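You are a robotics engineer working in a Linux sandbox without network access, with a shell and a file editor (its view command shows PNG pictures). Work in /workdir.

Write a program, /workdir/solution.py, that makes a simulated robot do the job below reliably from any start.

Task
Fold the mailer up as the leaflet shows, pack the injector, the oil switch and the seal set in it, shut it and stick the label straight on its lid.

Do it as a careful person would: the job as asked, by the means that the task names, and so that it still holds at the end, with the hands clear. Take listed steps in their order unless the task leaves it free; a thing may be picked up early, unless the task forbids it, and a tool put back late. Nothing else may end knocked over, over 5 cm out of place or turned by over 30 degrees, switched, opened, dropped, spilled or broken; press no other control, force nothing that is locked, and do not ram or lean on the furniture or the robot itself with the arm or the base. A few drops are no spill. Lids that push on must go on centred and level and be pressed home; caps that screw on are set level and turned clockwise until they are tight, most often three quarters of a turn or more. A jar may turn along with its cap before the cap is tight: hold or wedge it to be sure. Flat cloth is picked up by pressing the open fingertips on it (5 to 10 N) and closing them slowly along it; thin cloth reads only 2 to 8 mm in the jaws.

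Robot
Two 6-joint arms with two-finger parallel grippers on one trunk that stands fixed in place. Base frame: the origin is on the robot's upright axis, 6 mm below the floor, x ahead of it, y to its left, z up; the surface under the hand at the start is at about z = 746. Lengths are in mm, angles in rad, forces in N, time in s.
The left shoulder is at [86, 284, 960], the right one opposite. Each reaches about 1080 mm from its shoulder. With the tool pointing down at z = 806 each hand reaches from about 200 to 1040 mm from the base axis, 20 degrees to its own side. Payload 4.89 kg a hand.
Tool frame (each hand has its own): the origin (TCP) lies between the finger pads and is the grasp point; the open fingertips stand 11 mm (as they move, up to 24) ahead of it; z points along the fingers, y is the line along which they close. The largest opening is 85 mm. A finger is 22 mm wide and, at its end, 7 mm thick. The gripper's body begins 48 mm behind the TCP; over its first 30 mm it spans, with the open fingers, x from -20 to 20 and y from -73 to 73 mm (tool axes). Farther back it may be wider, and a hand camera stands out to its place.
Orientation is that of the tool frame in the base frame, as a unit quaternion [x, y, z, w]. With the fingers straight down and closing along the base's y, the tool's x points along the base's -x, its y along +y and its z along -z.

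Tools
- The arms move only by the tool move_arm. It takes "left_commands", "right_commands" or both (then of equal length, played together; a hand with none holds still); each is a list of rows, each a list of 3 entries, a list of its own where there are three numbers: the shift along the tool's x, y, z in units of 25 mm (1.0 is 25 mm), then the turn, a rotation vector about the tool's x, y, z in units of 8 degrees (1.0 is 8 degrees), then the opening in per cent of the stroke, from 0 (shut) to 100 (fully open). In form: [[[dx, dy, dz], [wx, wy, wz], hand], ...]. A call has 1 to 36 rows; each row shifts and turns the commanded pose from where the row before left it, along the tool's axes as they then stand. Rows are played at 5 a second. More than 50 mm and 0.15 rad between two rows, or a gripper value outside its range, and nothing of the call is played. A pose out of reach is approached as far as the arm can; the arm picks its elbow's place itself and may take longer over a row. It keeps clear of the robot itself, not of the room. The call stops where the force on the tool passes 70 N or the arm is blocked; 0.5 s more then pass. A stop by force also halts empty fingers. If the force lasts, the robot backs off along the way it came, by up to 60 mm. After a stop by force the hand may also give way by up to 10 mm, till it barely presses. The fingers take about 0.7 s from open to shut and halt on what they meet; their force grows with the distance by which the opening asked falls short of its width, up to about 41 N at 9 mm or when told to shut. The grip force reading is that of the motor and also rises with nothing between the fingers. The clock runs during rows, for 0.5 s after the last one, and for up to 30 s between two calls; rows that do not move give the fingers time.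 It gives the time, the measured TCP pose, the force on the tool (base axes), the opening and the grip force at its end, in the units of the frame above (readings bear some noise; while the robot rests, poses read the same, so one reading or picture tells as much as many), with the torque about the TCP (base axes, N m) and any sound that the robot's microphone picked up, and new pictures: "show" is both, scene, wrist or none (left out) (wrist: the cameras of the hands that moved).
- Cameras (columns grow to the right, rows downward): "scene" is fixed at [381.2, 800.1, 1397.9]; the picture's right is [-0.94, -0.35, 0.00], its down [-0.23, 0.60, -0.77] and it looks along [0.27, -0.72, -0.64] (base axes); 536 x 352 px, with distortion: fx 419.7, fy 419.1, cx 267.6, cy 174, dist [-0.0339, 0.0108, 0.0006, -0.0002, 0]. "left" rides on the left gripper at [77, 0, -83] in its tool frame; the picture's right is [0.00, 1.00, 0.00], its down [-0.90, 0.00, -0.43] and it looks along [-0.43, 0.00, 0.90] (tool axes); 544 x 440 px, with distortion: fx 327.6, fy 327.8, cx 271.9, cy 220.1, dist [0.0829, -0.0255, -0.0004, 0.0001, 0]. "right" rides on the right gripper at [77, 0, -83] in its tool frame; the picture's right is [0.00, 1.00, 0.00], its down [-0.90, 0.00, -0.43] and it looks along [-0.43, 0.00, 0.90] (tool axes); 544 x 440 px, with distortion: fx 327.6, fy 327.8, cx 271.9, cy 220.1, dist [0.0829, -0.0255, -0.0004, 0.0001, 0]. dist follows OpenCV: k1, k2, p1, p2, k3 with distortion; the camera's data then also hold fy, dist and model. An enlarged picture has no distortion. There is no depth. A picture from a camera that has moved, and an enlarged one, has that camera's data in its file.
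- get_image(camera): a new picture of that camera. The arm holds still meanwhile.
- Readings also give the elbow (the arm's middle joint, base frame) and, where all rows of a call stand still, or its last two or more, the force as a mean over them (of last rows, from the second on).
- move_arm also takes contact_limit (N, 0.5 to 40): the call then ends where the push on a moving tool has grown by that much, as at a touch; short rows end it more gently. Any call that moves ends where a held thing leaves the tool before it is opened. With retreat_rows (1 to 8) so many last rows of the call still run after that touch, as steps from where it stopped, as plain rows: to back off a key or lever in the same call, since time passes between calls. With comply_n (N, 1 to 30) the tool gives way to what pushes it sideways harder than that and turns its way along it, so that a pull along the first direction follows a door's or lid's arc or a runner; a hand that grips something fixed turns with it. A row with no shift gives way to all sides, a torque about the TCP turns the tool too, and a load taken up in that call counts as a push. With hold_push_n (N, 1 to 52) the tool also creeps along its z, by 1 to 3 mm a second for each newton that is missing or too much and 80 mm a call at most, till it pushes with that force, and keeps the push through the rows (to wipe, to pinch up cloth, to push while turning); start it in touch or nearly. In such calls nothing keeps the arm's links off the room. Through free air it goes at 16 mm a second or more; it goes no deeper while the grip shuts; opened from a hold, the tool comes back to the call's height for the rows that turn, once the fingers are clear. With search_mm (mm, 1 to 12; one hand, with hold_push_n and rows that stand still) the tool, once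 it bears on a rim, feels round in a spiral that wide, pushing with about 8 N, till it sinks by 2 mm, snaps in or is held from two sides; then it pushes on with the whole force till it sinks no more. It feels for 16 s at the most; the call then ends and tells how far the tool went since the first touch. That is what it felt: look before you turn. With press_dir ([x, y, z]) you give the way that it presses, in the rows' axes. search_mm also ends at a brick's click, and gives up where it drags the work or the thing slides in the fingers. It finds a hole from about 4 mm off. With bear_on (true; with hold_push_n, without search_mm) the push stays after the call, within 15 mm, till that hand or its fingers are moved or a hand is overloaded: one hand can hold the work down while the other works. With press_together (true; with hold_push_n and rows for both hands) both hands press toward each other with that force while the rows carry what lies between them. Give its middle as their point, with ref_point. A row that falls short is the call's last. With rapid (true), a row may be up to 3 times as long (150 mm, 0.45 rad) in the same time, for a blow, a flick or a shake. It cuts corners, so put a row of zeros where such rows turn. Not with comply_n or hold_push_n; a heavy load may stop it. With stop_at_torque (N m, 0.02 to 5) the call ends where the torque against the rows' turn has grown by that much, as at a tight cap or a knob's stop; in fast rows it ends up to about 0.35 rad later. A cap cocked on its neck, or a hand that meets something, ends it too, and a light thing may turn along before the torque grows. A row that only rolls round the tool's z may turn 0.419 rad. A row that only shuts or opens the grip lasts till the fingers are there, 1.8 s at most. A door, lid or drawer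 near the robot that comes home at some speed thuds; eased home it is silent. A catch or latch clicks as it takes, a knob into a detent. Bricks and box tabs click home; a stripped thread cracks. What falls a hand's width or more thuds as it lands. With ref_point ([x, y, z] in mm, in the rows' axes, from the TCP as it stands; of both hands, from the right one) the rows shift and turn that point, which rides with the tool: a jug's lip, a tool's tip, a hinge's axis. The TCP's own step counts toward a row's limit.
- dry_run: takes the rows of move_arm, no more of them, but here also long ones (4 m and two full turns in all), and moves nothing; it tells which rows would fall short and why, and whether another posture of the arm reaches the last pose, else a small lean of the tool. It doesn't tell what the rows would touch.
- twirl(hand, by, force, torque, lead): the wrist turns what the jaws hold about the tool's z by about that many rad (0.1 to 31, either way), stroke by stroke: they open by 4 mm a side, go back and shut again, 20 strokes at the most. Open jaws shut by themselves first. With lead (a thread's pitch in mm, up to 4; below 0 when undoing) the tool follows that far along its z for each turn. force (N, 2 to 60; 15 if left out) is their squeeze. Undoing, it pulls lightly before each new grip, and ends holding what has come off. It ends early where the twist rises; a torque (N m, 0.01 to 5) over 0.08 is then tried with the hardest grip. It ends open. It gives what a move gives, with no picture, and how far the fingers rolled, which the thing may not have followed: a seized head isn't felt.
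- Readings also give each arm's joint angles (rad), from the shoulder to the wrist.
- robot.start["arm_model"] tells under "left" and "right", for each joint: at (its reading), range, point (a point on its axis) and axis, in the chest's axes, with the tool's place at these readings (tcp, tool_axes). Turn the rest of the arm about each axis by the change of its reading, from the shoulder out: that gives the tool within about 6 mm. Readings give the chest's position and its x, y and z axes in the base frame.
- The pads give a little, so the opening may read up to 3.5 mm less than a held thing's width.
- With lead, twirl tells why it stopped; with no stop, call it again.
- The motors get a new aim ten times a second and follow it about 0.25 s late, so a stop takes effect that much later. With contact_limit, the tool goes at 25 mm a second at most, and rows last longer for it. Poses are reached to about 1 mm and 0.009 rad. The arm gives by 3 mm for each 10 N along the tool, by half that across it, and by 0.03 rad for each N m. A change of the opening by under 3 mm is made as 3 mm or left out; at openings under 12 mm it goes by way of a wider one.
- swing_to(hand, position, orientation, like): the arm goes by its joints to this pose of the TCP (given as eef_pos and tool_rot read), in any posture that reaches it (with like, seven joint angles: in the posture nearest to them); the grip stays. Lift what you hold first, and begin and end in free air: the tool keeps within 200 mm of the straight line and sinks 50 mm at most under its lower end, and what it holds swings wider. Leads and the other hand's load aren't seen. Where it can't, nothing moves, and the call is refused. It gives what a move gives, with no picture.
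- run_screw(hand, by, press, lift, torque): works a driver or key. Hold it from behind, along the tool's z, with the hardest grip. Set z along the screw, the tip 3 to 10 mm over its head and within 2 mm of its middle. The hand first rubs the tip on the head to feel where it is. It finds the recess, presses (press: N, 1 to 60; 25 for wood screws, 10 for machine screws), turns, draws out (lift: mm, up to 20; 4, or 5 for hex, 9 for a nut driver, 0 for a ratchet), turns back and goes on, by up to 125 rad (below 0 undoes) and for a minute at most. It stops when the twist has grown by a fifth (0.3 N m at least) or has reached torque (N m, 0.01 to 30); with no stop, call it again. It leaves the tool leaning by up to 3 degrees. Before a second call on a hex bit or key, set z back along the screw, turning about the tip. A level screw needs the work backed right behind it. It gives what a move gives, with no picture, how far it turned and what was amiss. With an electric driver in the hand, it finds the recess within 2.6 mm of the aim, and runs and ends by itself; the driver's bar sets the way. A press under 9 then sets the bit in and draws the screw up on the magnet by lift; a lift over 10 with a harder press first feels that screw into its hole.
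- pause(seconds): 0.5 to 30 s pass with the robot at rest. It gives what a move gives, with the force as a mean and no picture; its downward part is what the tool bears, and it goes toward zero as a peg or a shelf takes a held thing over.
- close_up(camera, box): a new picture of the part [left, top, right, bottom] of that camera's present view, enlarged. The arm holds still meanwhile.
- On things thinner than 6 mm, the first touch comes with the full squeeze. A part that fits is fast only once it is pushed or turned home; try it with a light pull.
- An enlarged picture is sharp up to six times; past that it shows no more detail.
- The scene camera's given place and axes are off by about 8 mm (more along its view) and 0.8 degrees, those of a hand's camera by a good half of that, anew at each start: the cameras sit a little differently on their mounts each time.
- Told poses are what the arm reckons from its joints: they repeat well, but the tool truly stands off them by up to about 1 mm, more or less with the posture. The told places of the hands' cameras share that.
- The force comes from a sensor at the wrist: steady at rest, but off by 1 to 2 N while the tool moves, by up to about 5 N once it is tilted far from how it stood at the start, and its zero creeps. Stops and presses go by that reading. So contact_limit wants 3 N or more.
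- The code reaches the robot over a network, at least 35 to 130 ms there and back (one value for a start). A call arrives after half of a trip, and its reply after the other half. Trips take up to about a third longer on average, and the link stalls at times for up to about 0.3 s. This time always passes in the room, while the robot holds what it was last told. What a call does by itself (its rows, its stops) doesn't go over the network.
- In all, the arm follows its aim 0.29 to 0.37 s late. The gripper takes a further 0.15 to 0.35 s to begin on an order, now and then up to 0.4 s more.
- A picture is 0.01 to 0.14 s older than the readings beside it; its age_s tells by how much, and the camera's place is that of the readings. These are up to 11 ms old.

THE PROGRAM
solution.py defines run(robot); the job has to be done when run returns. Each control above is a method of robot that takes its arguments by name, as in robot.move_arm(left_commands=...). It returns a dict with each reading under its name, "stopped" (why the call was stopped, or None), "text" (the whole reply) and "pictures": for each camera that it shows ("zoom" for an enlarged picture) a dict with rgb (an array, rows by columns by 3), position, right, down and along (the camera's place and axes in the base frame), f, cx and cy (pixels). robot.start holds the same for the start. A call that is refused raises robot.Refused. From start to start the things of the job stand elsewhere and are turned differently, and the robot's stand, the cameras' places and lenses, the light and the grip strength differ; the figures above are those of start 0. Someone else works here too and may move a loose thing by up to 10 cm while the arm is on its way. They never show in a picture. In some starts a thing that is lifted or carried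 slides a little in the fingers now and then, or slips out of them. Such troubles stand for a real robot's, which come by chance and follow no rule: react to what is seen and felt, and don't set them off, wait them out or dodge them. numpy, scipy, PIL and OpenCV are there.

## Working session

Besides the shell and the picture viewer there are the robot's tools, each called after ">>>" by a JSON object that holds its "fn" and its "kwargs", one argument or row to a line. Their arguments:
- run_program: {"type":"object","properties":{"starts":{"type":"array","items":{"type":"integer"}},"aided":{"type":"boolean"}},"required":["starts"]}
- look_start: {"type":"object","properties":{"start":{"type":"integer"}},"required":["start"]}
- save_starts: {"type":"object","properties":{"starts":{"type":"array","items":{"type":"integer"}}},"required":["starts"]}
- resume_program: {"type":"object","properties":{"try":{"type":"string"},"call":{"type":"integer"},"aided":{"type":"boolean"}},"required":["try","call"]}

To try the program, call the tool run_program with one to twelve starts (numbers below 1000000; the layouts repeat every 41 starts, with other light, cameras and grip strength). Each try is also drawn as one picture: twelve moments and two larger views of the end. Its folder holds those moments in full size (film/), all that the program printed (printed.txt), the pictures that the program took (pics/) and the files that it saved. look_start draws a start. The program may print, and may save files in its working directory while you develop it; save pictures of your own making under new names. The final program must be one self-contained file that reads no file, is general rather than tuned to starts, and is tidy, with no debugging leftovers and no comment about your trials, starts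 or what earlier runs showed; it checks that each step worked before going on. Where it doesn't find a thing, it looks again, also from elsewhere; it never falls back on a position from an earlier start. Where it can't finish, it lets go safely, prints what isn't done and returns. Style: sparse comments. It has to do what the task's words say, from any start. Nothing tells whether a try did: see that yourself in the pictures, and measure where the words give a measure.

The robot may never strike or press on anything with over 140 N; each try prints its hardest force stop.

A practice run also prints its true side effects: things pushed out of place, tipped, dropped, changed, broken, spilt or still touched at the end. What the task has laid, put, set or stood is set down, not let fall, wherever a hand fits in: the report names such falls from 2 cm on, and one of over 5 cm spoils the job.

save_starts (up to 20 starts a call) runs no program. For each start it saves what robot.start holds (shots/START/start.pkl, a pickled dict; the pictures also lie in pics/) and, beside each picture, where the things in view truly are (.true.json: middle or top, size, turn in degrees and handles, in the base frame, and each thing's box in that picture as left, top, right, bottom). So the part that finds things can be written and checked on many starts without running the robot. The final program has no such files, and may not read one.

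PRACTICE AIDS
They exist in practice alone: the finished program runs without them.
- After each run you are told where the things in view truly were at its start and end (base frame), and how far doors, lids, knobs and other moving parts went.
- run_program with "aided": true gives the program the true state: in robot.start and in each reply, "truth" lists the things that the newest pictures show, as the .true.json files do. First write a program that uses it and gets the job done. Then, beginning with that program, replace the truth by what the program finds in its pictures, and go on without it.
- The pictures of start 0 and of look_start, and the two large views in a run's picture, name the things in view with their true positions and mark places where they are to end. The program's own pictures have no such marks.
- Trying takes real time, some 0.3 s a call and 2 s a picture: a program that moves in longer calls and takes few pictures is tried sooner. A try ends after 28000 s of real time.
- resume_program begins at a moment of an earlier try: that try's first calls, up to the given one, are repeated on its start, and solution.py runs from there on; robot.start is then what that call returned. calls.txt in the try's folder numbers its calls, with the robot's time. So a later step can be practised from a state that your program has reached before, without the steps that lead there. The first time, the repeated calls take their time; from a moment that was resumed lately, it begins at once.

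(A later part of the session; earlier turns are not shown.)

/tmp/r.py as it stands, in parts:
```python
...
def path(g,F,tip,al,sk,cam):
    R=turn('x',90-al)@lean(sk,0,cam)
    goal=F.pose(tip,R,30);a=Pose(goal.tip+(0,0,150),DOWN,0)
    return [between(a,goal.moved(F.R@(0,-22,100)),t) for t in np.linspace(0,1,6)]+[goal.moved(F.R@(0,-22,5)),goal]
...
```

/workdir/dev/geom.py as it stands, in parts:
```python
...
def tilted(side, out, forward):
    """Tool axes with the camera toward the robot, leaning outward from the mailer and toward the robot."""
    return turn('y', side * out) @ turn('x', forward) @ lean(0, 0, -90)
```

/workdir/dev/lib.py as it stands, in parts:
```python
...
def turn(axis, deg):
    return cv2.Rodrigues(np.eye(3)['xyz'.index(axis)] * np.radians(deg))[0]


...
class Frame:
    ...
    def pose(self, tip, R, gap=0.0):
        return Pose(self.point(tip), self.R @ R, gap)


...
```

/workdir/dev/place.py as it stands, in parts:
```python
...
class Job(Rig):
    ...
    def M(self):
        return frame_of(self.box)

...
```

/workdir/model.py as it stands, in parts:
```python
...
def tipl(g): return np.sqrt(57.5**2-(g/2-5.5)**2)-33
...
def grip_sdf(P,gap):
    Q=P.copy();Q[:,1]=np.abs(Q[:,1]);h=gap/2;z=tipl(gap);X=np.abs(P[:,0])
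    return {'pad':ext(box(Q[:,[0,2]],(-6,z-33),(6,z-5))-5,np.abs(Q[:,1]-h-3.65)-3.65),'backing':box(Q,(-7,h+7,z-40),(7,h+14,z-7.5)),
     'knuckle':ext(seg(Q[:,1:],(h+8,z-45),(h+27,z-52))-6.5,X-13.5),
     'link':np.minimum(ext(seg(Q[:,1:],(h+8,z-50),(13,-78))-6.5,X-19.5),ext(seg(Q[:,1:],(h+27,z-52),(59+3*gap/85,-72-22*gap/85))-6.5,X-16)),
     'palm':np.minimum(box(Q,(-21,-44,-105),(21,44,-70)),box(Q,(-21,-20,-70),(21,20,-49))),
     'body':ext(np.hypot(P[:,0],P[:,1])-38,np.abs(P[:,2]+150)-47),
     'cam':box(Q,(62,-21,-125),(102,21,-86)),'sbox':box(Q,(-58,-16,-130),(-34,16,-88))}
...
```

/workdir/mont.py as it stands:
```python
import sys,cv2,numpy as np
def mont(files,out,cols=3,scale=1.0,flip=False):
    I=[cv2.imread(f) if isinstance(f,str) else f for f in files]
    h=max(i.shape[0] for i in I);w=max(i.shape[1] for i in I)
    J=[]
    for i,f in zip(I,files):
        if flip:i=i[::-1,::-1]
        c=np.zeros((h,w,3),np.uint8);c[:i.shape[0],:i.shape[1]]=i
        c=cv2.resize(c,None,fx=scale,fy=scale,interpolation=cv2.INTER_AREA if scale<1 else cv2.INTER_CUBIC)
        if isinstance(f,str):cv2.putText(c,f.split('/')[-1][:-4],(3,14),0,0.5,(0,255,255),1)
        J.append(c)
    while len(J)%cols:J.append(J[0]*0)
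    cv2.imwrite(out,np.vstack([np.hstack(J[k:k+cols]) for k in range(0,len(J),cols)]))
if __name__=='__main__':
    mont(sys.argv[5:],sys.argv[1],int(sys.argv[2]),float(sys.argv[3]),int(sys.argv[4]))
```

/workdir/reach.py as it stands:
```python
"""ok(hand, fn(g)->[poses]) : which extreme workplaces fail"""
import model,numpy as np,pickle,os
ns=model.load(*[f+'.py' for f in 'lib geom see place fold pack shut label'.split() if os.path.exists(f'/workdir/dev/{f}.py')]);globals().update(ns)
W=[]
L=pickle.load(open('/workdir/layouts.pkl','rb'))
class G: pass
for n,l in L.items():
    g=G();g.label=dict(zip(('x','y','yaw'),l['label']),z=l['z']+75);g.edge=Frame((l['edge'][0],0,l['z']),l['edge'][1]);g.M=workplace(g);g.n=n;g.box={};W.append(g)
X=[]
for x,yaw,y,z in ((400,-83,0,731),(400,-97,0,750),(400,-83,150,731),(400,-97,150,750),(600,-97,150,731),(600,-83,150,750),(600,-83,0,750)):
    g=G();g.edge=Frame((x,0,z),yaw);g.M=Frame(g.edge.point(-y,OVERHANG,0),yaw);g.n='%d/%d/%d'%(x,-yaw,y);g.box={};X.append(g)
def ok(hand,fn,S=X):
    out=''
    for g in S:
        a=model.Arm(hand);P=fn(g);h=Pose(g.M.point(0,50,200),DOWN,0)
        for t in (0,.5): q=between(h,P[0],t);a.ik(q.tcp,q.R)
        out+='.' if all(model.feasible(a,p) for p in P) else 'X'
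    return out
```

>>> {"fn": "run_program", "kwargs": {
  "starts": [1,2,9,13,16,21],
  "aided": true
}}

```text
start 1: the program ran to its end; ended at 637 s after 346 calls; force stops 0; side effects: none; picture: runs/047_start1/film.png
truly, at the start (base frame, mm): mailer middle [692.0, -164.0, 746.0], turned -131.0 degrees; injector middle [944.0, 180.0, 755.0], turned -68.0 degrees; mailer inside top [695.0, -167.0, 747.0], turned -131.0 degrees; oil switch middle [758.0, 341.0, 760.0], turned 47.0 degrees; seal set middle [708.0, 181.0, 755.0], turned -27.0 degrees; label middle [693.0, -453.0, 819.0], turned -123.0 degrees; mailer right back ear middle [678.0, -320.0, 746.0], turned to 0.0 degrees (shut 90.0, open 0.0); mailer right outer wall middle [604.0, -266.0, 746.0], turned to 0.0 degrees (shut 90.0, open 0.0); mailer right wall top middle [582.0, -292.0, 746.0], turned to 0.0 degrees (shut 90.0, open 0.0); mailer right inner wall middle [561.0, -317.0, 746.0], turned to 0.0 degrees (shut 90.0, open 0.0); label feeder middle [724.0, -473.0, 782.0], turned -123.0 degrees; mailer right lid wing middle [756.0, -371.0, 746.0], turned to 0.0 degrees (shut 90.0, open 0.0); mailer back wall middle [762.0, -224.0, 746.0], turned to -0.0 degrees (shut 90.0, open 0.0); mailer right front ear middle [540.0, -202.0, 746.0], turned to -0.0 degrees (shut 90.0, open 0.0); mailer lid middle [830.0, -283.0, 746.0], turned to -0.0 degrees (shut 90.0, open 0.0); mailer front wall middle [622.0, -105.0, 746.0], turned to 0.0 degrees (shut 90.0, open 0.0)
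truly, at the end (base frame, mm): label middle [625.0, -77.0, 806.0], turned -93.0 degrees; mailer right wall top middle [619.0, -156.0, 808.0], turned to 77.0 degrees (shut 90.0, open 0.0); mailer left wall top middle [631.0, 44.0, 807.0], turned to 85.8 degrees (shut 90.0, open 0.0); mailer right lid wing middle [620.0, -147.0, 782.0], turned to 90.5 degrees (shut 90.0, open 0.0); mailer left lid wing middle [631.0, 35.0, 782.0], turned to 92.6 degrees (shut 90.0, open 0.0); mailer right outer wall middle [618.0, -159.0, 776.0], turned to 89.7 degrees (shut 90.0, open 0.0); mailer right inner wall middle [619.0, -152.0, 778.0], turned to 102.2 degrees (shut 90.0, open 0.0); mailer left outer wall middle [631.0, 48.0, 776.0], turned to 89.6 degrees (shut 90.0, open 0.0); mailer left inner wall middle [631.0, 41.0, 777.0], turned to 93.5 degrees (shut 90.0, open 0.0); mailer lid middle [626.0, -56.0, 804.0], turned to 91.5 degrees (shut 90.0, open 0.0); mailer front wall middle [563.0, -52.0, 776.0], turned to 89.4 degrees (shut 90.0, open 0.0); mailer tuck flap middle [566.0, -52.0, 775.0], turned to 88.0 degrees (shut 90.0, open 0.0); mailer back wall middle [686.0, -59.0, 776.0], turned to 90.7 degrees (shut 90.0, open 0.0); label feeder middle [724.0, -473.0, 782.0], turned -123.0 degrees
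truly, parts that move: mailer right back ear turns from 90 (shut) to 0 (open) degrees: 0 at the start, -22.1 to 154.1 on the way, 89.6 at the end; mailer right outer wall turns from 90 (shut) to 0 (open) degrees: 0 at the start, 0 to 90.9 on the way, 89.7 at the end; mailer right wall top turns from 90 (shut) to 0 (open) degrees: 0 at the start, 0 to 83.4 on the way, 77 at the end; mailer right inner wall turns from 90 (shut) to 0 (open) degrees: 0 at the start, 0 to 120.3 on the way, 102.2 at the end; mailer right lid wing turns from 90 (shut) to 0 (open) degrees: 0 at the start, 0 to 153.8 on the way, 90.5 at the end; mailer back wall turns from 90 (shut) to 0 (open) degrees: -0 at the start, -0.6 to 145.7 on the way, 90.7 at the end; mailer right front ear turns from 90 (shut) to 0 (open) degrees: -0 at the start, -24.5 to 151.7 on the way, 89.6 at the end; mailer lid turns from 90 (shut) to 0 (open) degrees: -0 at the start, -2.6 to 91.5 on the way, 91.5 at the end

start 2: the program ran to its end; ended at 208 s after 103 calls; force stops 1, the hardest at 160 N; side effects: sk mailer is still touched; picture: runs/047_start2/film.png
truly, at the start (base frame, mm): mailer middle [715.0, 6.0, 733.0], turned -156.0 degrees; injector middle [722.0, 340.0, 743.0], turned -135.0 degrees; mailer inside top [717.0, 2.0, 735.0], turned -156.0 degrees; oil switch middle [499.0, 153.0, 748.0], turned 175.0 degrees; seal set middle [562.0, 248.0, 743.0], turned -53.0 degrees; label middle [690.0, -412.0, 807.0], turned -90.0 degrees; mailer right inner wall middle [531.0, -75.0, 733.0], turned to 0.0 degrees (shut 90.0, open 0.0); mailer right wall top middle [561.0, -62.0, 733.0], turned to 0.0 degrees (shut 90.0, open 0.0); mailer right back ear middle [635.0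, -128.0, 733.0], turned to 0.0 degrees (shut 90.0, open 0.0); mailer right outer wall middle [593.0, -48.0, 733.0], turned to 0.0 degrees (shut 90.0, open 0.0); mailer right lid wing middle [684.0, -209.0, 733.0], turned to 0.0 degrees (shut 90.0, open 0.0); mailer right front ear middle [562.0, 38.0, 733.0], turned to -0.0 degrees (shut 90.0, open 0.0); mailer back wall middle [752.0, -79.0, 733.0], turned to -0.0 degrees (shut 90.0, open 0.0); mailer front wall middle [679.0, 90.0, 733.0], turned to 0.0 degrees (shut 90.0, open 0.0); mailer lid middle [788.0, -162.0, 733.0], turned to -0.0 degrees (shut 90.0, open 0.0); mailer left front ear middle [796.0, 140.0, 733.0], turned to -0.0 degrees (shut 90.0, open 0.0)
truly, at the end (base frame, mm): mailer middle [446.0, 21.0, 733.0], turned -87.0 degrees; injector middle [722.0, 340.0, 743.0], turned -135.0 degrees; mailer inside top [450.0, 21.0, 735.0], turned -87.0 degrees; oil switch middle [516.0, 436.0, 748.0], turned 175.0 degrees; seal set middle [575.0, 330.0, 743.0], turned -53.0 degrees; label middle [690.0, -412.0, 807.0], turned -90.0 degrees; mailer right inner wall middle [455.0, -180.0, 733.0], turned to 0.0 degrees (shut 90.0, open 0.0); mailer back wall middle [512.0, 24.0, 764.0], turned to 81.2 degrees (shut 90.0, open 0.0); mailer left outer wall middle [440.0, 155.0, 733.0], turned to 0.0 degrees (shut 90.0, open 0.0); mailer front wall middle [379.0, 18.0, 763.0], turned to 79.6 degrees (shut 90.0, open 0.0); mailer right wall top middle [453.0, -147.0, 733.0], turned to 0.0 degrees (shut 90.0, open 0.0); mailer left front ear middle [368.0, 144.0, 761.0], turned to -12.6 degrees (shut 90.0, open 0.0); mailer left wall top middle [438.0, 189.0, 733.0], turned to -0.4 degrees (shut 90.0, open 0.0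); mailer lid middle [524.0, 25.0, 853.0], turned to 1.2 degrees (shut 90.0, open 0.0); mailer left lid wing middle [519.0, 139.0, 854.0], turned to 0.0 degrees (shut 90.0, open 0.0); mailer right outer wall middle [452.0, -113.0, 733.0], turned to 0.0 degrees (shut 90.0, open 0.0)
truly, parts that move: mailer right inner wall turns from 90 (shut) to 0 (open) degrees: 0 at the start, 0 to 0 on the way, 0 at the end; mailer right wall top turns from 90 (shut) to 0 (open) degrees: 0 at the start, 0 to 0.1 on the way, 0 at the end; mailer right back ear turns from 90 (shut) to 0 (open) degrees: 0 at the start, -23.2 to 152.2 on the way, 89.6 at the end; mailer right outer wall turns from 90 (shut) to 0 (open) degrees: 0 at the start, 0 to 0 on the way, 0 at the end; mailer right lid wing turns from 90 (shut) to 0 (open) degrees: 0 at the start, 0 to 0 on the way, 0 at the end; mailer right front ear turns from 90 (shut) to 0 (open) degrees: -0 at the start, -27.7 to 153 on the way, 90.1 at the end; mailer back wall turns from 90 (shut) to 0 (open) degrees: -0 at the start, -0.8 to 146.1 on the way, 81.2 at the end; mailer front wall turns from 90 (shut) to 0 (open) degrees: 0 at the start, -0.3 to 146.3 on the way, 79.6 at the end

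start 9: the program ran to its end; ended at 622 s after 332 calls; force stops 0; side effects: none; picture: runs/047_start9/film.png
truly, at the start (base frame, mm): mailer middle [652.0, 2.0, 735.0], turned -66.0 degrees; injector middle [808.0, 305.0, 744.0], turned -83.0 degrees; mailer inside top [656.0, 4.0, 736.0], turned -66.0 degrees; oil switch middle [740.0, 407.0, 749.0], turned -178.0 degrees; seal set middle [632.0, 293.0, 744.0], turned -1.0 degrees; label middle [946.0, -324.0, 808.0], turned -107.0 degrees; mailer right front ear middle [621.0, -151.0, 735.0], turned to -0.0 degrees (shut 90.0, open 0.0); mailer right outer wall middle [707.0, -120.0, 735.0], turned to 0.0 degrees (shut 90.0, open 0.0); mailer front wall middle [568.0, -35.0, 735.0], turned to 0.0 degrees (shut 90.0, open 0.0); mailer right wall top middle [721.0, -151.0, 735.0], turned to 0.0 degrees (shut 90.0, open 0.0); mailer right inner wall middle [734.0, -181.0, 735.0], turned to 0.0 degrees (shut 90.0, open 0.0); mailer right back ear middle [787.0, -77.0, 735.0], turned to 0.0 degrees (shut 90.0, open 0.0); mailer back wall middle [736.0, 40.0, 735.0], turned to -0.0 degrees (shut 90.0, open 0.0); mailer left front ear middle [517.0, 82.0, 735.0], turned to -0.0 degrees (shut 90.0, open 0.0); mailer left outer wall middle [597.0, 125.0, 735.0], turned to 0.0 degrees (shut 90.0, open 0.0); mailer right lid wing middle [866.0, -27.0, 735.0], turned to 0.0 degrees (shut 90.0, open 0.0)
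truly, at the end (base frame, mm): label middle [633.0, -59.0, 795.0], turned -86.0 degrees; mailer right wall top middle [636.0, -139.0, 797.0], turned to 76.8 degrees (shut 90.0, open 0.0); mailer left wall top middle [621.0, 61.0, 796.0], turned to 93.4 degrees (shut 90.0, open 0.0); mailer left lid wing middle [622.0, 52.0, 771.0], turned to 92.6 degrees (shut 90.0, open 0.0); mailer right lid wing middle [636.0, -130.0, 771.0], turned to 92.4 degrees (shut 90.0, open 0.0); mailer left outer wall middle [621.0, 64.0, 765.0], turned to 89.6 degrees (shut 90.0, open 0.0); mailer right outer wall middle [636.0, -142.0, 765.0], turned to 89.7 degrees (shut 90.0, open 0.0); mailer right inner wall middle [636.0, -135.0, 767.0], turned to 102.4 degrees (shut 90.0, open 0.0); mailer left inner wall middle [621.0, 57.0, 765.0], turned to 86.0 degrees (shut 90.0, open 0.0); mailer lid middle [629.0, -39.0, 793.0], turned to 91.5 degrees (shut 90.0, open 0.0); mailer front wall middle [567.0, -43.0, 765.0], turned to 89.5 degrees (shut 90.0, open 0.0); mailer tuck flap middle [570.0, -43.0, 764.0], turned to 88.1 degrees (shut 90.0, open 0.0); mailer back wall middle [689.0, -34.0, 765.0], turned to 90.7 degrees (shut 90.0, open 0.0)
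truly, parts that move: mailer right front ear turns from 90 (shut) to 0 (open) degrees: -0 at the start, -31.6 to 152 on the way, 89.6 at the end; mailer right outer wall turns from 90 (shut) to 0 (open) degrees: 0 at the start, 0 to 90.4 on the way, 89.7 at the end; mailer front wall turns from 90 (shut) to 0 (open) degrees: 0 at the start, -0.2 to 147.8 on the way, 89.5 at the end; mailer right wall top turns from 90 (shut) to 0 (open) degrees: 0 at the start, 0 to 82.5 on the way, 76.8 at the end; mailer right inner wall turns from 90 (shut) to 0 (open) degrees: 0 at the start, 0 to 120.8 on the way, 102.4 at the end; mailer right back ear turns from 90 (shut) to 0 (open) degrees: 0 at the start, -18.1 to 153.3 on the way, 89.6 at the end; mailer back wall turns from 90 (shut) to 0 (open) degrees: -0 at the start, -0.6 to 144.1 on the way, 90.7 at the end; mailer left front ear turns from 90 (shut) to 0 (open) degrees: -0 at the start, -31.6 to 153.8 on the way, 89.5 at the end

start 13: the program ran to its end; ended at 218 s after 103 calls; force stops 1, the hardest at 70 N; side effects: sk mailer is still touched; picture: runs/047_start13/film.png
truly, at the start (base frame, mm): mailer middle [750.0, -110.0, 737.0], turned -11.0 degrees; injector middle [703.0, 256.0, 746.0], turned 150.0 degrees; mailer inside top [751.0, -106.0, 738.0], turned -11.0 degrees; oil switch middle [569.0, 405.0, 751.0], turned 91.0 degrees; seal set middle [588.0, 265.0, 746.0], turned -3.0 degrees; label middle [600.0, -390.0, 810.0], turned -72.0 degrees; mailer left front ear middle [607.0, -173.0, 737.0], turned to -0.0 degrees (shut 90.0, open 0.0); mailer left inner wall middle [553.0, -70.0, 737.0], turned to 0.0 degrees (shut 90.0, open 0.0); mailer left wall top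 middle [585.0, -76.0, 737.0], turned to 0.0 degrees (shut 90.0, open 0.0); mailer left outer wall middle [619.0, -83.0, 737.0], turned to 0.0 degrees (shut 90.0, open 0.0); label feeder middle [635.0, -379.0, 773.0], turned -72.0 degrees; mailer front wall middle [732.0, -200.0, 737.0], turned to 0.0 degrees (shut 90.0, open 0.0); mailer left back ear middle [643.0, 4.0, 737.0], turned to 0.0 degrees (shut 90.0, open 0.0); mailer left lid wing middle [674.0, 93.0, 737.0], turned to 0.0 degrees (shut 90.0, open 0.0); mailer tuck flap middle [804.0, 154.0, 737.0], turned to -0.0 degrees (shut 90.0, open 0.0); mailer back wall middle [768.0, -19.0, 737.0], turned to -0.0 degrees (shut 90.0, open 0.0)
truly, at the end (base frame, mm): mailer middle [483.0, 19.0, 737.0], turned -88.0 degrees; injector middle [818.0, 302.0, 746.0], turned 150.0 degrees; mailer inside top [487.0, 19.0, 738.0], turned -88.0 degrees; oil switch middle [569.0, 405.0, 751.0], turned 91.0 degrees; seal set middle [682.0, 377.0, 746.0], turned -2.0 degrees; label middle [600.0, -390.0, 810.0], turned -72.0 degrees; mailer right inner wall middle [491.0, -182.0, 737.0], turned to 0.0 degrees (shut 90.0, open 0.0); mailer back wall middle [550.0, 22.0, 767.0], turned to 79.3 degrees (shut 90.0, open 0.0); mailer left outer wall middle [477.0, 153.0, 737.0], turned to 0.0 degrees (shut 90.0, open 0.0); mailer front wall middle [417.0, 16.0, 767.0], turned to 82.3 degrees (shut 90.0, open 0.0); mailer right wall top middle [490.0, -149.0, 737.0], turned to -0.0 degrees (shut 90.0, open 0.0); mailer left front ear middle [406.0, 142.0, 765.0], turned to -13.3 degrees (shut 90.0, open 0.0); mailer left wall top middle [476.0, 187.0, 737.0], turned to -0.3 degrees (shut 90.0, open 0.0); mailer lid middle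 [565.0, 22.0, 856.0], turned to 1.2 degrees (shut 90.0, open 0.0); mailer left lid wing middle [561.0, 137.0, 857.0], turned to 0.0 degrees (shut 90.0, open 0.0); mailer right outer wall middle [488.0, -115.0, 737.0], turned to 0.0 degrees (shut 90.0, open 0.0)
truly, parts that move: mailer left front ear turns from 90 (shut) to 0 (open) degrees: -0 at the start, -28.3 to -0 on the way, -13.3 at the end; mailer left inner wall turns from 90 (shut) to 0 (open) degrees: 0 at the start, 0 to 0.4 on the way, 0.3 at the end; mailer left wall top turns from 90 (shut) to 0 (open) degrees: 0 at the start, -0.4 to 0 on the way, -0.3 at the end; mailer left outer wall turns from 90 (shut) to 0 (open) degrees: 0 at the start, -0.1 to 0 on the way, 0 at the end; mailer front wall turns from 90 (shut) to 0 (open) degrees: 0 at the start, -0.3 to 147.1 on the way, 82.3 at the end; mailer left back ear turns from 90 (shut) to 0 (open) degrees: 0 at the start, -19.8 to 0 on the way, -6.8 at the end; mailer left lid wing turns from 90 (shut) to 0 (open) degrees: 0 at the start, 0 to 0 on the way, 0 at the end; mailer tuck flap turns from 90 (shut) to 0 (open) degrees: -0 at the start, -0 to 1.3 on the way, 1.2 at the end

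start 16: the program ran to its end; ended at 229 s after 111 calls; force stops 1, the hardest at 154 N; side effects: sk mailer is still touched; picture: runs/047_start16/film.png
truly, at the start (base frame, mm): mailer middle [742.0, 115.0, 750.0], turned 124.0 degrees; injector middle [841.0, 352.0, 760.0], turned 13.0 degrees; mailer inside top [739.0, 113.0, 752.0], turned 124.0 degrees; oil switch middle [677.0, 372.0, 765.0], turned 125.0 degrees; seal set middle [560.0, 373.0, 760.0], turned -92.0 degrees; label middle [541.0, -235.0, 824.0], turned -119.0 degrees; mailer left lid wing middle [653.0, -82.0, 750.0], turned to 0.0 degrees (shut 90.0, open 0.0); mailer left back ear middle [737.0, -41.0, 750.0], turned to 0.0 degrees (shut 90.0, open 0.0); mailer lid middle [590.0, 14.0, 750.0], turned to -0.0 degrees (shut 90.0, open 0.0); label feeder middle [574.0, -253.0, 786.0], turned -119.0 degrees; mailer tuck flap middle [518.0, -34.0, 750.0], turned to -0.0 degrees (shut 90.0, open 0.0); mailer back wall middle [665.0, 64.0, 750.0], turned to -0.0 degrees (shut 90.0, open 0.0); mailer right inner wall middle [631.0, 282.0, 750.0], turned to 0.0 degrees (shut 90.0, open 0.0); mailer right wall top middle [649.0, 255.0, 750.0], turned to 0.0 degrees (shut 90.0, open 0.0); mailer left outer wall middle [816.0, 3.0, 750.0], turned to 0.0 degrees (shut 90.0, open 0.0); mailer left wall top middle [835.0, -25.0, 750.0], turned to 0.0 degrees (shut 90.0, open 0.0)
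truly, at the end (base frame, mm): mailer middle [440.0, 147.0, 750.0], turned -91.0 degrees; injector middle [841.0, 352.0, 760.0], turned 13.0 degrees; mailer inside top [444.0, 147.0, 752.0], turned -91.0 degrees; oil switch middle [693.0, 402.0, 765.0], turned 125.0 degrees; seal set middle [577.0, 470.0, 760.0], turned -92.0 degrees; label middle [541.0, -235.0, 824.0], turned -119.0 degrees; mailer right inner wall middle [435.0, -54.0, 750.0], turned to 0.0 degrees (shut 90.0, open 0.0); mailer left outer wall middle [443.0, 281.0, 750.0], turned to 0.0 degrees (shut 90.0, open 0.0); mailer back wall middle [508.0, 145.0, 780.0], turned to 78.1 degrees (shut 90.0, open 0.0); mailer left back ear middle [513.0, 272.0, 779.0], turned to -4.6 degrees (shut 90.0, open 0.0); mailer front wall middle [374.0, 148.0, 780.0], turned to 81.1 degrees (shut 90.0, open 0.0); mailer right wall top middle [436.0, -21.0, 750.0], turned to 0.0 degrees (shut 90.0, open 0.0); mailer left front ear middle [371.0, 275.0, 778.0], turned to -12.6 degrees (shut 90.0, open 0.0); mailer left wall top middle [444.0, 315.0, 750.0], turned to -0.3 degrees (shut 90.0, open 0.0); mailer right outer wall middle [437.0, 13.0, 750.0], turned to 0.0 degrees (shut 90.0, open 0.0); mailer lid middle [525.0, 145.0, 869.0], turned to 1.2 degrees (shut 90.0, open 0.0)
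truly, parts that move: mailer left lid wing turns from 90 (shut) to 0 (open) degrees: 0 at the start, 0 to 0 on the way, 0 at the end; mailer left back ear turns from 90 (shut) to 0 (open) degrees: 0 at the start, -17.1 to 0 on the way, -4.6 at the end; mailer lid turns from 90 (shut) to 0 (open) degrees: -0 at the start, -0 to 11.3 on the way, 1.2 at the end; mailer tuck flap turns from 90 (shut) to 0 (open) degrees: -0 at the start, -0 to 1.3 on the way, 1.2 at the end; mailer back wall turns from 90 (shut) to 0 (open) degrees: -0 at the start, -0.7 to 143.7 on the way, 78.1 at the end; mailer right inner wall turns from 90 (shut) to 0 (open) degrees: 0 at the start, 0 to 0 on the way, 0 at the end; mailer right wall top turns from 90 (shut) to 0 (open) degrees: 0 at the start, 0 to 0 on the way, 0 at the end; mailer left outer wall turns from 90 (shut) to 0 (open) degrees: 0 at the start, -0.1 to 0 on the way, 0 at the end

start 21: the program ran to its end; ended at 638 s after 331 calls; force stops 0; side effects: none; picture: runs/047_start21/film.png
truly, at the start (base frame, mm): mailer middle [715.0, 86.0, 735.0], turned -105.0 degrees; injector middle [881.0, 350.0, 744.0], turned -52.0 degrees; mailer inside top [718.0, 85.0, 736.0], turned -105.0 degrees; oil switch middle [975.0, 455.0, 749.0], turned 34.0 degrees; seal set middle [660.0, 366.0, 744.0], turned -56.0 degrees; label middle [801.0, -289.0, 808.0], turned -69.0 degrees; mailer right front ear middle [594.0, -13.0, 735.0], turned to -0.0 degrees (shut 90.0, open 0.0); mailer right inner wall middle [662.0, -108.0, 735.0], turned to 0.0 degrees (shut 90.0, open 0.0); mailer right wall top middle [671.0, -76.0, 735.0], turned to 0.0 degrees (shut 90.0, open 0.0); mailer right outer wall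 middle [680.0, -43.0, 735.0], turned to 0.0 degrees (shut 90.0, open 0.0); mailer right back ear middle [769.0, -60.0, 735.0], turned to 0.0 degrees (shut 90.0, open 0.0); mailer left front ear middle [660.0, 233.0, 735.0], turned to -0.0 degrees (shut 90.0, open 0.0); mailer front wall middle [626.0, 110.0, 735.0], turned to 0.0 degrees (shut 90.0, open 0.0); mailer left inner wall middle [767.0, 281.0, 735.0], turned to 0.0 degrees (shut 90.0, open 0.0); mailer left wall top middle [758.0, 249.0, 735.0], turned to 0.0 degrees (shut 90.0, open 0.0); mailer left outer wall middle [749.0, 216.0, 735.0], turned to 0.0 degrees (shut 90.0, open 0.0)
truly, at the end (base frame, mm): label middle [686.0, 2.0, 795.0], turned -84.0 degrees; mailer right wall top middle [691.0, -76.0, 797.0], turned to 76.2 degrees (shut 90.0, open 0.0); mailer left wall top middle [671.0, 123.0, 796.0], turned to 92.1 degrees (shut 90.0, open 0.0); mailer left lid wing middle [672.0, 114.0, 771.0], turned to 91.1 degrees (shut 90.0, open 0.0); mailer right lid wing middle [691.0, -67.0, 771.0], turned to 93.6 degrees (shut 90.0, open 0.0); mailer left outer wall middle [671.0, 126.0, 766.0], turned to 89.6 degrees (shut 90.0, open 0.0); mailer right outer wall middle [691.0, -80.0, 766.0], turned to 89.7 degrees (shut 90.0, open 0.0); mailer right inner wall middle [691.0, -73.0, 767.0], turned to 102.9 degrees (shut 90.0, open 0.0); mailer left inner wall middle [671.0, 119.0, 766.0], turned to 87.2 degrees (shut 90.0, open 0.0); mailer lid middle [682.0, 23.0, 794.0], turned to 91.5 degrees (shut 90.0, open 0.0); mailer front wall middle [619.0, 17.0, 765.0], turned to 89.5 degrees (shut 90.0, open 0.0); mailer tuck flap middle [623.0, 17.0, 764.0], turned to 88.1 degrees (shut 90.0, open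 0.0); label feeder middle [836.0, -276.0, 771.0], turned -69.0 degrees; mailer back wall middle [742.0, 29.0, 766.0], turned to 90.7 degrees (shut 90.0, open 0.0)
truly, parts that move: mailer right front ear turns from 90 (shut) to 0 (open) degrees: -0 at the start, -21.2 to 152.8 on the way, 89.6 at the end; mailer right inner wall turns from 90 (shut) to 0 (open) degrees: 0 at the start, -0.1 to 121.4 on the way, 102.9 at the end; mailer right wall top turns from 90 (shut) to 0 (open) degrees: 0 at the start, 0 to 81.5 on the way, 76.2 at the end; mailer right outer wall turns from 90 (shut) to 0 (open) degrees: 0 at the start, 0 to 90.4 on the way, 89.7 at the end; mailer right back ear turns from 90 (shut) to 0 (open) degrees: 0 at the start, -19.4 to 152.2 on the way, 89.6 at the end; mailer left front ear turns from 90 (shut) to 0 (open) degrees: -0 at the start, -21.2 to 158.2 on the way, 89.5 at the end; mailer front wall turns from 90 (shut) to 0 (open) degrees: 0 at the start, -0.2 to 143.9 on the way, 89.5 at the end; mailer left inner wall turns from 90 (shut) to 0 (open) degrees: 0 at the start, 0 to 102.4 on the way, 87.2 at the end
```

```bash
cd /workdir; for d in runs/047*; do echo == $d; grep -E 'STAGE' $d/log.txt | tail -1; grep -E 'HALT|CRASH|DONE|Error|stopped|reach' $d/log.txt | grep -v 'as much\|push on' | cut -c1-220; done
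```

```text
== runs/047_start1
STAGE stick_label 302 t=554
t=225.7 | r 101,32,14 e 0,0,0 F 0,1,0 g 10.0 stopped in row 1 (right hand): the held thing left the tool; the commanded pose is now the measured one
DONE 343 t=636
== runs/047_start13
STAGE right_wall 85 t=176
t=217.8 | r 249,-53,-20 e 0,0,0 F -3,-3,3 g 0.0 stops so far: 1, the hardest at 70 N stopped in row 9 (right hand): the force on the tool passed its limit at 70 N (the readings are from after the
HALT the arm was stopped in row 9 (right hand): the force on the tool passed its limit at 70 N (the readings are from after the stop)
== runs/047_start16
STAGE right_wall 92 t=187
t=228.5 | r 246,-51,-22 e 0,0,0 F 4,-2,7 g 0.0 stops so far: 1, the hardest at 154 N stopped in row 2 (right hand): the force on the tool passed its limit at 154 N (the readings are from after th
HALT the arm was stopped in row 2 (right hand): the force on the tool passed its limit at 154 N (the readings are from after the stop)
== runs/047_start2
STAGE right_wall 85 t=167
t=207.3 | r 252,-52,-21 e 0,0,0 F 3,0,1 g 0.0 stops so far: 1, the hardest at 160 N stopped in row 9 (right hand): the force on the tool passed its limit at 160 N (the readings are from after th
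HALT the arm was stopped in row 9 (right hand): the force on the tool passed its limit at 160 N (the readings are from after the stop)
== runs/047_start21
STAGE stick_label 287 t=552
t=533.5 | r -2,-29,108 e 0,0,0 F 0,1,0 g 61.2 | l 6,90,47 e 0,0,0 F 0,1,0 g 0.0 stopped in row 2 (right hand): the held thing left the tool; the commanded pose is now the measured one
DONE 328 t=636
== runs/047_start9
STAGE stick_label 288 t=538
t=198.5 | r 89,33,33 e 0,0,0 F 0,1,1 g 35.1 stopped in row 14 (right hand): the held thing left the tool; the commanded pose is now the measured one
t=275.4 | l -88,32,27 e 0,0,0 F 1,1,2 g 33.9 stopped in row 14 (left hand): the held thing left the tool; the commanded pose is now the measured one
t=519.5 | r 0,-28,110 e 0,0,0 F -1,1,0 g 62.1 | l 6,93,47 e 0,0,0 F 0,1,0 g 0.0 stopped in row 2 (right hand): the held thing left the tool; the commanded pose is now the measured one
DONE 329 t=621
```

```bash
cd /workdir && for s in 2 13 16; do echo == $s; grep -E '^off|SEE (survey|blank)' runs/047_start$s/log.txt | tail -3 | cut -c1-100; grep 'SEE survey' runs/047_start$s/log.txt; grep -B5 HALT runs/047_start$s/log.txt | cut -c1-150|head -5; done; for s in 1 9 21; do echo == $s; grep -E '\| r 2[3-6][0-9],-5[0-9],' runs/047_start$s/log.txt | cut -c1-120; done; grep -E '\| r 2[3-6][0-9],-[5-9][0-9],' runs/037_start16/log.txt runs/036_start2/log.txt | cut -c1-120; grep -A3 "under = on_flap" runs/037_start16/solution.py;  python3 mont.py /tmp/a.png 3 1 0 $(ls runs/047_start2/pics/*.png | tail -3) $(ls runs/047_start13/pics/*.png | tail -3)
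```

```text
== 2
off [-2.9 19.4  0. ] -1.3
SEE blank err 0.5,0.8,-0.1 -0.5d t0 | 
off [-0.5 -0.7  0. ] 0.3
SEE survey edge 426 -89.8 err -0.3,0.4,-0.1 0.3d t0 | 
t=200.8 | r 132,-34,11 e 0,1,1 F 2,0,0 g 0.0
t=202.1 | r 163,-30,96 e 0,1,1 F 2,0,0 g 0.0
t=203.7 | r 173,32,188 e -1,1,1 F 3,0,1 g 0.0
SEE measure 1.00 err 0.7,1.4,-0.1 0.3d t0 front=80/80 back=81/81 Rfe=91/? Rbe=90/? | Lbe=-9 Lfe=-13
t=207.3 | r 252,-52,-21 e 0,0,0 F 3,0,1 g 0.0 stops so far: 1, the hardest at 160 N stopped in row 9 (right hand): the force on the tool passed its li
== 13
off [ 3.5 17.9  0. ] 0.3
SEE blank err 0.5,-1.1,0.4 -0.4d t0 | 
off [1.6 1.2 0. ] 0.0
SEE survey edge 461 -89.6 err -0.8,-0.9,0.4 0.5d t0 | 
t=210.8 | r 132,-34,11 e 0,1,1 F -1,-1,0 g 0.0
t=212.2 | r 161,-30,95 e -1,0,0 F -1,-1,0 g 0.0
t=214.0 | r 173,32,188 e 0,0,1 F -1,-1,0 g 0.0
SEE measure 1.00 err 0.1,0.4,0.4 -0.4d t0 front=83/82 back=79/79 Rfe=91/? Rbe=91/? | Lbe=-7 Lfe=-13
t=217.8 | r 249,-53,-20 e 0,0,0 F -3,-3,3 g 0.0 stops so far: 1, the hardest at 70 N stopped in row 9 (right hand): the force on the tool passed its l
== 16
off [-0.5 14.7  0. ] -3.1
SEE blank err 1.1,0.5,0.4 -0.4d t0 | 
off [ 2.  -0.4  0. ] 0.3
SEE survey edge 411 -93.9 err -0.5,0.5,0.4 0.3d t0 | 
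t=222.2 | r 163,-30,97 e 0,0,2 F 0,0,0 g 0.0
t=223.9 | r 174,32,189 e 1,0,2 F 0,0,0 g 0.0
SEE measure 1.00 err 1.0,0.8,0.4 0.2d t0 front=81/81 back=78/78 Rfe=90/? Rbe=90/? | Lbe=-5 Lfe=-13
t=227.4 | r 251,-52,-21 e 1,1,5 F -1,-2,14 g 0.0
t=228.5 | r 246,-51,-22 e 0,0,0 F 4,-2,7 g 0.0 stops so far: 1, the hardest at 154 N stopped in row 2 (right hand): the force on the tool passed its l
== 1
t=205.6 | r 251,-52,-21 e 1,1,5 F -2,-5,15 g 0.0
t=206.6 | r 237,-51,-22 e 7,2,8 F 16,-10,28 g 0.0
== 9
t=189.8 | r 251,-52,-25 e 1,1,1 F -1,-1,1 g 0.0
t=190.8 | r 231,-52,-28 e 1,1,2 F 2,-6,7 g 0.0
== 21
t=211.1 | r 250,-54,-24 e 0,-1,2 F 2,-3,6 g 0.0
t=212.2 | r 232,-54,-28 e 2,-1,3 F 7,-9,7 g 0.0
runs/037_start16/log.txt:t=226.8 | r 246,-52,-14 e 0,1,1 F 0,1,0 g 0.0
runs/036_start2/log.txt:t=256.6 | r 246,-52,-20 e 0,1,1 F 3,0,2 g 0.0
runs/036_start2/log.txt:t=257.7 | r 231,-52,-25 e 5,1,2 F 21,-2,0 g 0.0
```

View /tmp/a.png

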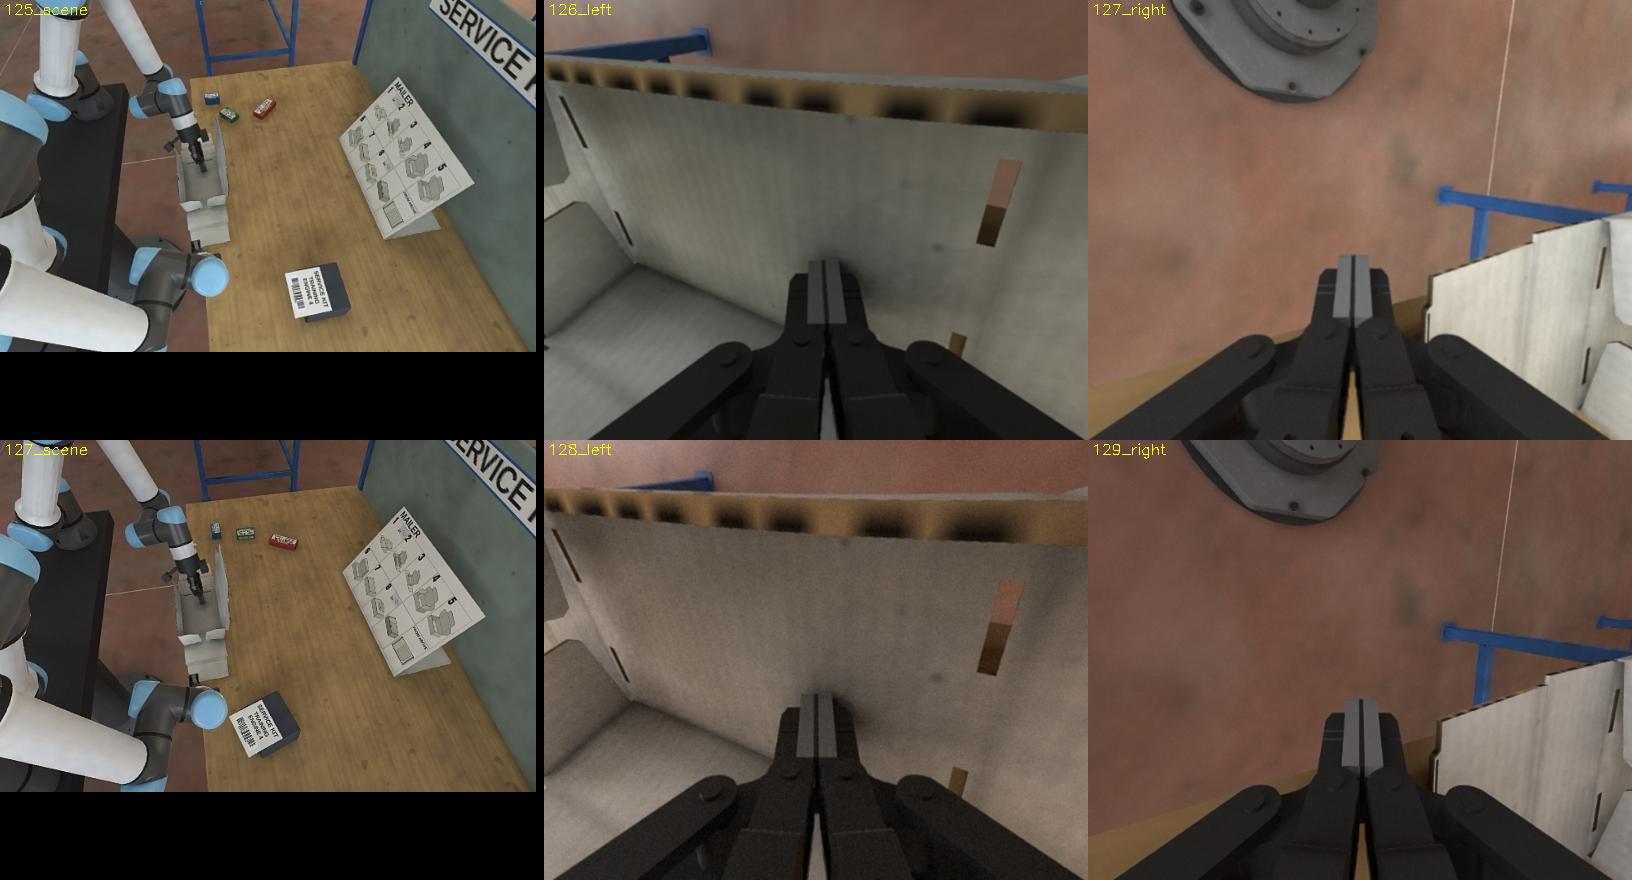

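```bash
cd /workdir && cat > /tmp/t.py <<'E'
import sys; sys.path.insert(0,'/workdir')
from reach import *
G3=np.mgrid[-22:23:1.,-70:71:1.,-80:26:1.].reshape(3,-1).T
D=model.grip_sdf(G3,0)
fin=G3[np.minimum(D['pad'],D['backing'])<0.3]-(0,0,model.tipl(0)); rest=G3[np.min([D[k] for k in ('knuckle','link','palm')],0)<0.3]-(0,0,model.tipl(0))
for spin in (0,90):
 for out in (25,32,40):
  for fw in (-12,-6,0):
    R=tilted(1,out,fw)@turn('z',spin)
    F=fin@R.T; K=rest@R.T
    u0=F[:,0].min(); z=-F[F[:,0]<u0+5][:,2].max()-1
    Kl=K[K[:,2]+z<2]
    fn=lambda g:[g.M.pose((245,-50,70),R),g.M.pose((245,-50,z),R),g.M.pose((230,-50,z),R)]
    print(spin,out,fw,'cam',R[:,0].round(1),'tipz %.0f knuckle z %.0f v %s'%(z,K[:,2].min()+z,'%.0f'%(Kl[:,1].max()-52) if len(Kl) else '-'),ok('right',fn),ok('right',fn,W))
E
python3 /tmp/t.py; for s in 1 9 21; do grep -E -A2 '\| l -2[3-6][0-9],-5[0-9],' runs/047_start$s/log.txt | cut -c1-100; done
```

```text
0 25 -12 cam [ 0.1 -1.   0.2] tipz -23 knuckle z 3 v - ....... ..........................
0 25 -6 cam [ 0.  -1.   0.1] tipz -23 knuckle z 4 v - .X..... ..........................
0 25 0 cam [ 0. -1. -0.] tipz -23 knuckle z 6 v - .X..... ..........................
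0 32 -12 cam [ 0.1 -1.   0.2] tipz -21 knuckle z -2 v -25 ....... ..........................
0 32 -6 cam [ 0.1 -1.   0.1] tipz -22 knuckle z -0 v -31 .X..... ..........................
0 32 0 cam [ 0. -1. -0.] tipz -22 knuckle z 1 v -36 .X..... ..........................
0 40 -12 cam [ 0.1 -1.   0.2] tipz -20 knuckle z -7 v -20 ....... ..........................
0 40 -6 cam [ 0.1 -1.   0.1] tipz -21 knuckle z -6 v -28 .X..... ..........................
0 40 0 cam [ 0. -1. -0.] tipz -21 knuckle z -5 v -36 .X..... ..........................
90 25 -12 cam [-0.9 -0.   0.4] tipz -19 knuckle z 8 v - ....... ..........................
90 25 -6 cam [-0.9 -0.   0.4] tipz -19 knuckle z 9 v - .X..... ..........................
90 25 0 cam [-0.9 -0.   0.4] tipz -19 knuckle z 10 v - .X..... ..........................
90 32 -12 cam [-0.8 -0.   0.5] tipz -17 knuckle z 7 v - ....... ..........................
90 32 -6 cam [-0.8 -0.   0.5] tipz -17 knuckle z 7 v - .X..... ..........................
90 32 0 cam [-0.8 -0.   0.5] tipz -18 knuckle z 7 v - .X..... ..........................
90 40 -12 cam [-0.8 -0.   0.6] tipz -15 knuckle z 3 v - ....... ..........................
90 40 -6 cam [-0.8 -0.   0.6] tipz -16 knuckle z 4 v - .X..... ..........................
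90 40 0 cam [-0.8 -0.   0.6] tipz -16 knuckle z 5 v - .X..... ..........................
t=281.7 | l -250,-53,-26 e 0,0,-1 F 1,0,0 g 0.0
t=282.7 | l -229,-54,-32 e 1,-1,-1 F 1,1,-1 g 0.0
t=286.2 | l -107,-16,104 e 0,-1,-1 F -1,0,0 g 0.0
t=267.2 | l -250,-52,-27 e 0,1,-2 F -1,2,0 g 0.0
t=268.3 | l -229,-52,-32 e 1,1,-2 F -2,1,0 g 0.0
t=271.8 | l -106,-15,105 e 1,0,-1 F -2,1,0 g 0.0
t=290.4 | l -249,-56,-24 e 1,-3,2 F 0,1,0 g 0.0
t=291.6 | l -229,-55,-30 e 1,-2,1 F 0,0,-1 g 0.0
t=295.1 | l -107,-17,107 e 0,-2,2 F 0,0,0 g 0.0
```

```bash
cd /workdir && for s in 21 1; do echo == $s; grep -A9 -E 'SEE flap 150' runs/047_start$s/log.txt | cut -c1-150 | sed 's/stopped in row.*left the.*/LEFT/; s/err [-0-9., ]*d t0//' | grep -v STAGE; done; echo; grep -A9 -m1 -E 'SEE flap 150' runs/037_start0/log.txt runs/036_start0/log.txt -h | cut -c1-150; grep -A12 -m1 STAGE runs/037_start0/log.txt | cut -c1-150; grep -A14 "^def latch_side" runs/037_start0/solution.py
```

```text
== 21
SEE flap 150 F9  | Lbe=-6 Rinner=95 Rtop=51 back=79 front=80
t=220.7 | l -43,13,5 e 0,0,6 F 0,3,12 g 0.0
t=223.8 | r 98,31,29 e -2,-1,-3 F -7,-1,-3 g 18.8
SEE closed 19.8 err 3.3,0.5,1.4 1.4d t1 | Lbe=-6 Rinner=114 Rtop=53 back=81 front=81
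t=226.3 | r 101,33,18 e 1,1,11 F 6,-1,23 g 10.0
t=227.6 | r 101,32,17 e 1,0,15 F 7,-3,32 g 9.5
t=228.8 | r 101,32,16 e 1,0,18 F 7,-4,40 g 9.5
t=229.9 | r 101,32,15 e 1,0,20 F 7,-3,45 g 10.0
t=231.1 | r 101,32,14 e 1,0,22 F 5,-4,49 g 10.0
--
SEE flap 150 F3  | Linner=48 Ltop=99 Rinner=100 Rtop=81
t=303.1 | l -99,29,33 e 1,-3,1 F 5,-1,0 g 14.5
SEE closed 12.9 err -1.3,2.4,1.4 0.0d t1 | Linner=102 Ltop=71 Rinner=100 Rtop=81
t=305.6 | l -99,30,16 e 1,-2,9 F 2,1,17 g 9.5 heard: click, click
t=306.9 | l -99,30,15 e 1,-2,13 F 1,-1,25 g 9.5
t=308.1 | l -99,30,14 e 1,-2,16 F 0,-1,33 g 9.5
t=309.2 | l -99,29,13 e 1,-3,18 F -3,-4,38 g 9.5
t=311.1 | l -99,29,20 e 1,-3,0 F 1,0,0 g 25.5
t=313.1 | l -100,7,96 e 0,-3,1 F 0,0,0 g 29.5
== 1
SEE flap 150 F5  | Lbe=-8 Rbe=94 Rfe=94 Rtop=56 back=80 front=80
t=214.7 | l -44,14,5 e -2,2,6 F -4,4,11 g 0.0
t=217.8 | r 98,32,31 e -2,0,-1 F -2,-1,-5 g 16.1
SEE closed 13.6 err 2.0,0.0,2.8 -0.5d t1 | Lbe=-8 Rinner=114 Rtop=56 back=81 front=81
t=220.1 | r 101,33,18 e 1,1,11 F 5,0,22 g 10.0
t=221.4 | r 101,33,17 e 1,1,15 F 7,-3,32 g 9.2
t=222.5 | r 101,33,16 e 1,1,18 F 6,-3,40 g 9.2
t=223.5 | r 101,32,15 e 1,0,20 F 6,-2,45 g 9.2
t=224.6 | r 101,32,14 e 1,0,22 F 6,-1,51 g 9.2 heard: click, click
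--
SEE flap 150 F3  | Linner=49 Ltop=99 Rinner=99 Rtop=82
t=293.2 | l -96,31,31 e 4,-1,-1 F 10,-1,0 g 23.6
SEE closed 18.7 err -3.6,2.6,2.8 -0.2d t1 | Linner=64 Ltop=97 Rinner=99 Rtop=82
t=295.6 | l -96,31,26 e 4,-1,19 F 5,-8,41 g 23.6
t=296.8 | l -95,32,23 e 5,0,21 F 5,-5,47 g 24.4
t=297.9 | l -94,32,17 e 6,0,19 F 5,-3,41 g 24.8
t=298.9 | l -95,32,16 e 5,0,21 F 5,-2,44 g 24.8
t=300.0 | l -95,32,14 e 5,0,22 F 6,-5,52 g 24.8
t=301.1 | l -95,32,14 e 5,0,25 F 7,-3,53 g 24.8
t=303.1 | l -99,32,19 e 1,0,-1 F 4,-1,0 g 27.1

SEE flap 150 F4 err -1.4,2.4,-0.2 1.2d t0 | Lbe=-9 Rtop=58 back=80 front=80
t=202.0 | l -45,14,5 e -2,1,5 F -3,4,16 g 0.0
STAGE right_latch 99 t=202
t=205.1 | r 99,31,30 e -1,-1,-2 F -4,-1,-6 g 12.0
SEE closed 8.9 err 0.6,2.3,1.8 1.2d t1 | Lbe=-9 Rinner=117 Rtop=59 back=82 front=82
t=206.7 | r 100,32,27 e 0,0,0 F 0,1,0 g 10.3 stopped in row 3 (right hand): the held thing left the tool; the commanded pose is now the measured one
t=208.8 | r 100,32,16 e 0,0,9 F 3,-1,20 g 10.3
t=210.1 | r 100,31,15 e 0,-1,13 F 3,-1,29 g 10.3
t=211.2 | r 100,31,15 e 0,-1,17 F 5,0,39 g 10.3
t=212.3 | r 99,31,14 e -1,-1,19 F 6,0,45 g 10.3
STAGE survey 0 t=0
t=2.5 | r 548,-270,1165 e 0,0,0 F 0,0,-1 g 0.0 | l 548,270,1164 e 0,0,0 F 0,-1,-1 g 0.0
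t=4.8 | r 669,-270,1165 e 0,0,0 F 1,0,-1 g 0.0 | l 669,270,1165 e 0,0,0 F 2,0,0 g 0.0
t=8.9 | r 119,-48,240 e -1,0,0 F 1,1,1 g 0.0 | l -137,-23,240 e 0,0,0 F 1,2,1 g 0.0
t=13.7 | r 181,-49,219 e -1,-1,0 F 0,2,1 g 0.0 | l -199,-11,219 e -1,0,0 F 1,2,-1 g 0.0
t=17.2 | r 93,46,17 e -1,-1,0 F 0,1,1 g 0.0 | l -104,69,17 e -1,0,0 F 0,1,0 g 0.0
t=19.0 | r 93,47,3 e -1,-1,5 F 1,-3,12 g 0.0 | l -104,69,3 e -1,0,5 F 0,-1,9 g 0.0
t=20.1 | r 93,47,57 e 0,-1,-1 F 0,1,0 g 0.0 | l -105,68,57 e -1,0,-1 F 1,1,-1 g 0.0
tcarton injector [  1.8 865.4 302.2  80.1]
tcarton seal set [  1.9 564.5 400.3  10.6]
tcarton oil switch [  2.7 705.3 465.6  78. ]
t=25.8 | r 236,-130,220 e -1,0,0 F 0,0,0 g 0.0 | l -162,-90,221 e 0,0,1 F 0,1,-2 g 0.0
SEE survey edge 446 -89.6 err -0.5,0.0,0.8 -0.2d t0 | 
def latch_side(g, side):
    """Squeeze the wall flat, and press its rolled edge with the palm until both tabs click into their slots."""
    hand, R = HAND[side], tilted(side, 0, 38)
    g.clicks = 2 * fake(g)  # DEBUG
    for gap in (9.4, 6, 10, 8, 0):
        shut = g.M.pose((side * 100, 32, 32), R, gap)
        g.move({hand: [between(g.at[hand], shut, t) for t in np.linspace(0.1, 1, 8)]}, rest=4)
        tell(g, 'closed %s' % g.last.get(hand + '_finger_force'), hand)  # DEBUG
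        for z in (7, 2, -2, -5, -8, -11):
            g.move({hand: g.M.pose((side * 100, 32, z), R, gap)}, speed=20, rest=1)
            if g.force(hand)[2] > (35 if g.clicks > 1 else 55):
                break
        g.move({hand: [g.M.pose((side * 100, 32, 20), R, gap), g.M.pose((side * 100, 32, 20), R, 26)]}, rest=2)
        if g.clicks > 1:
            break
```

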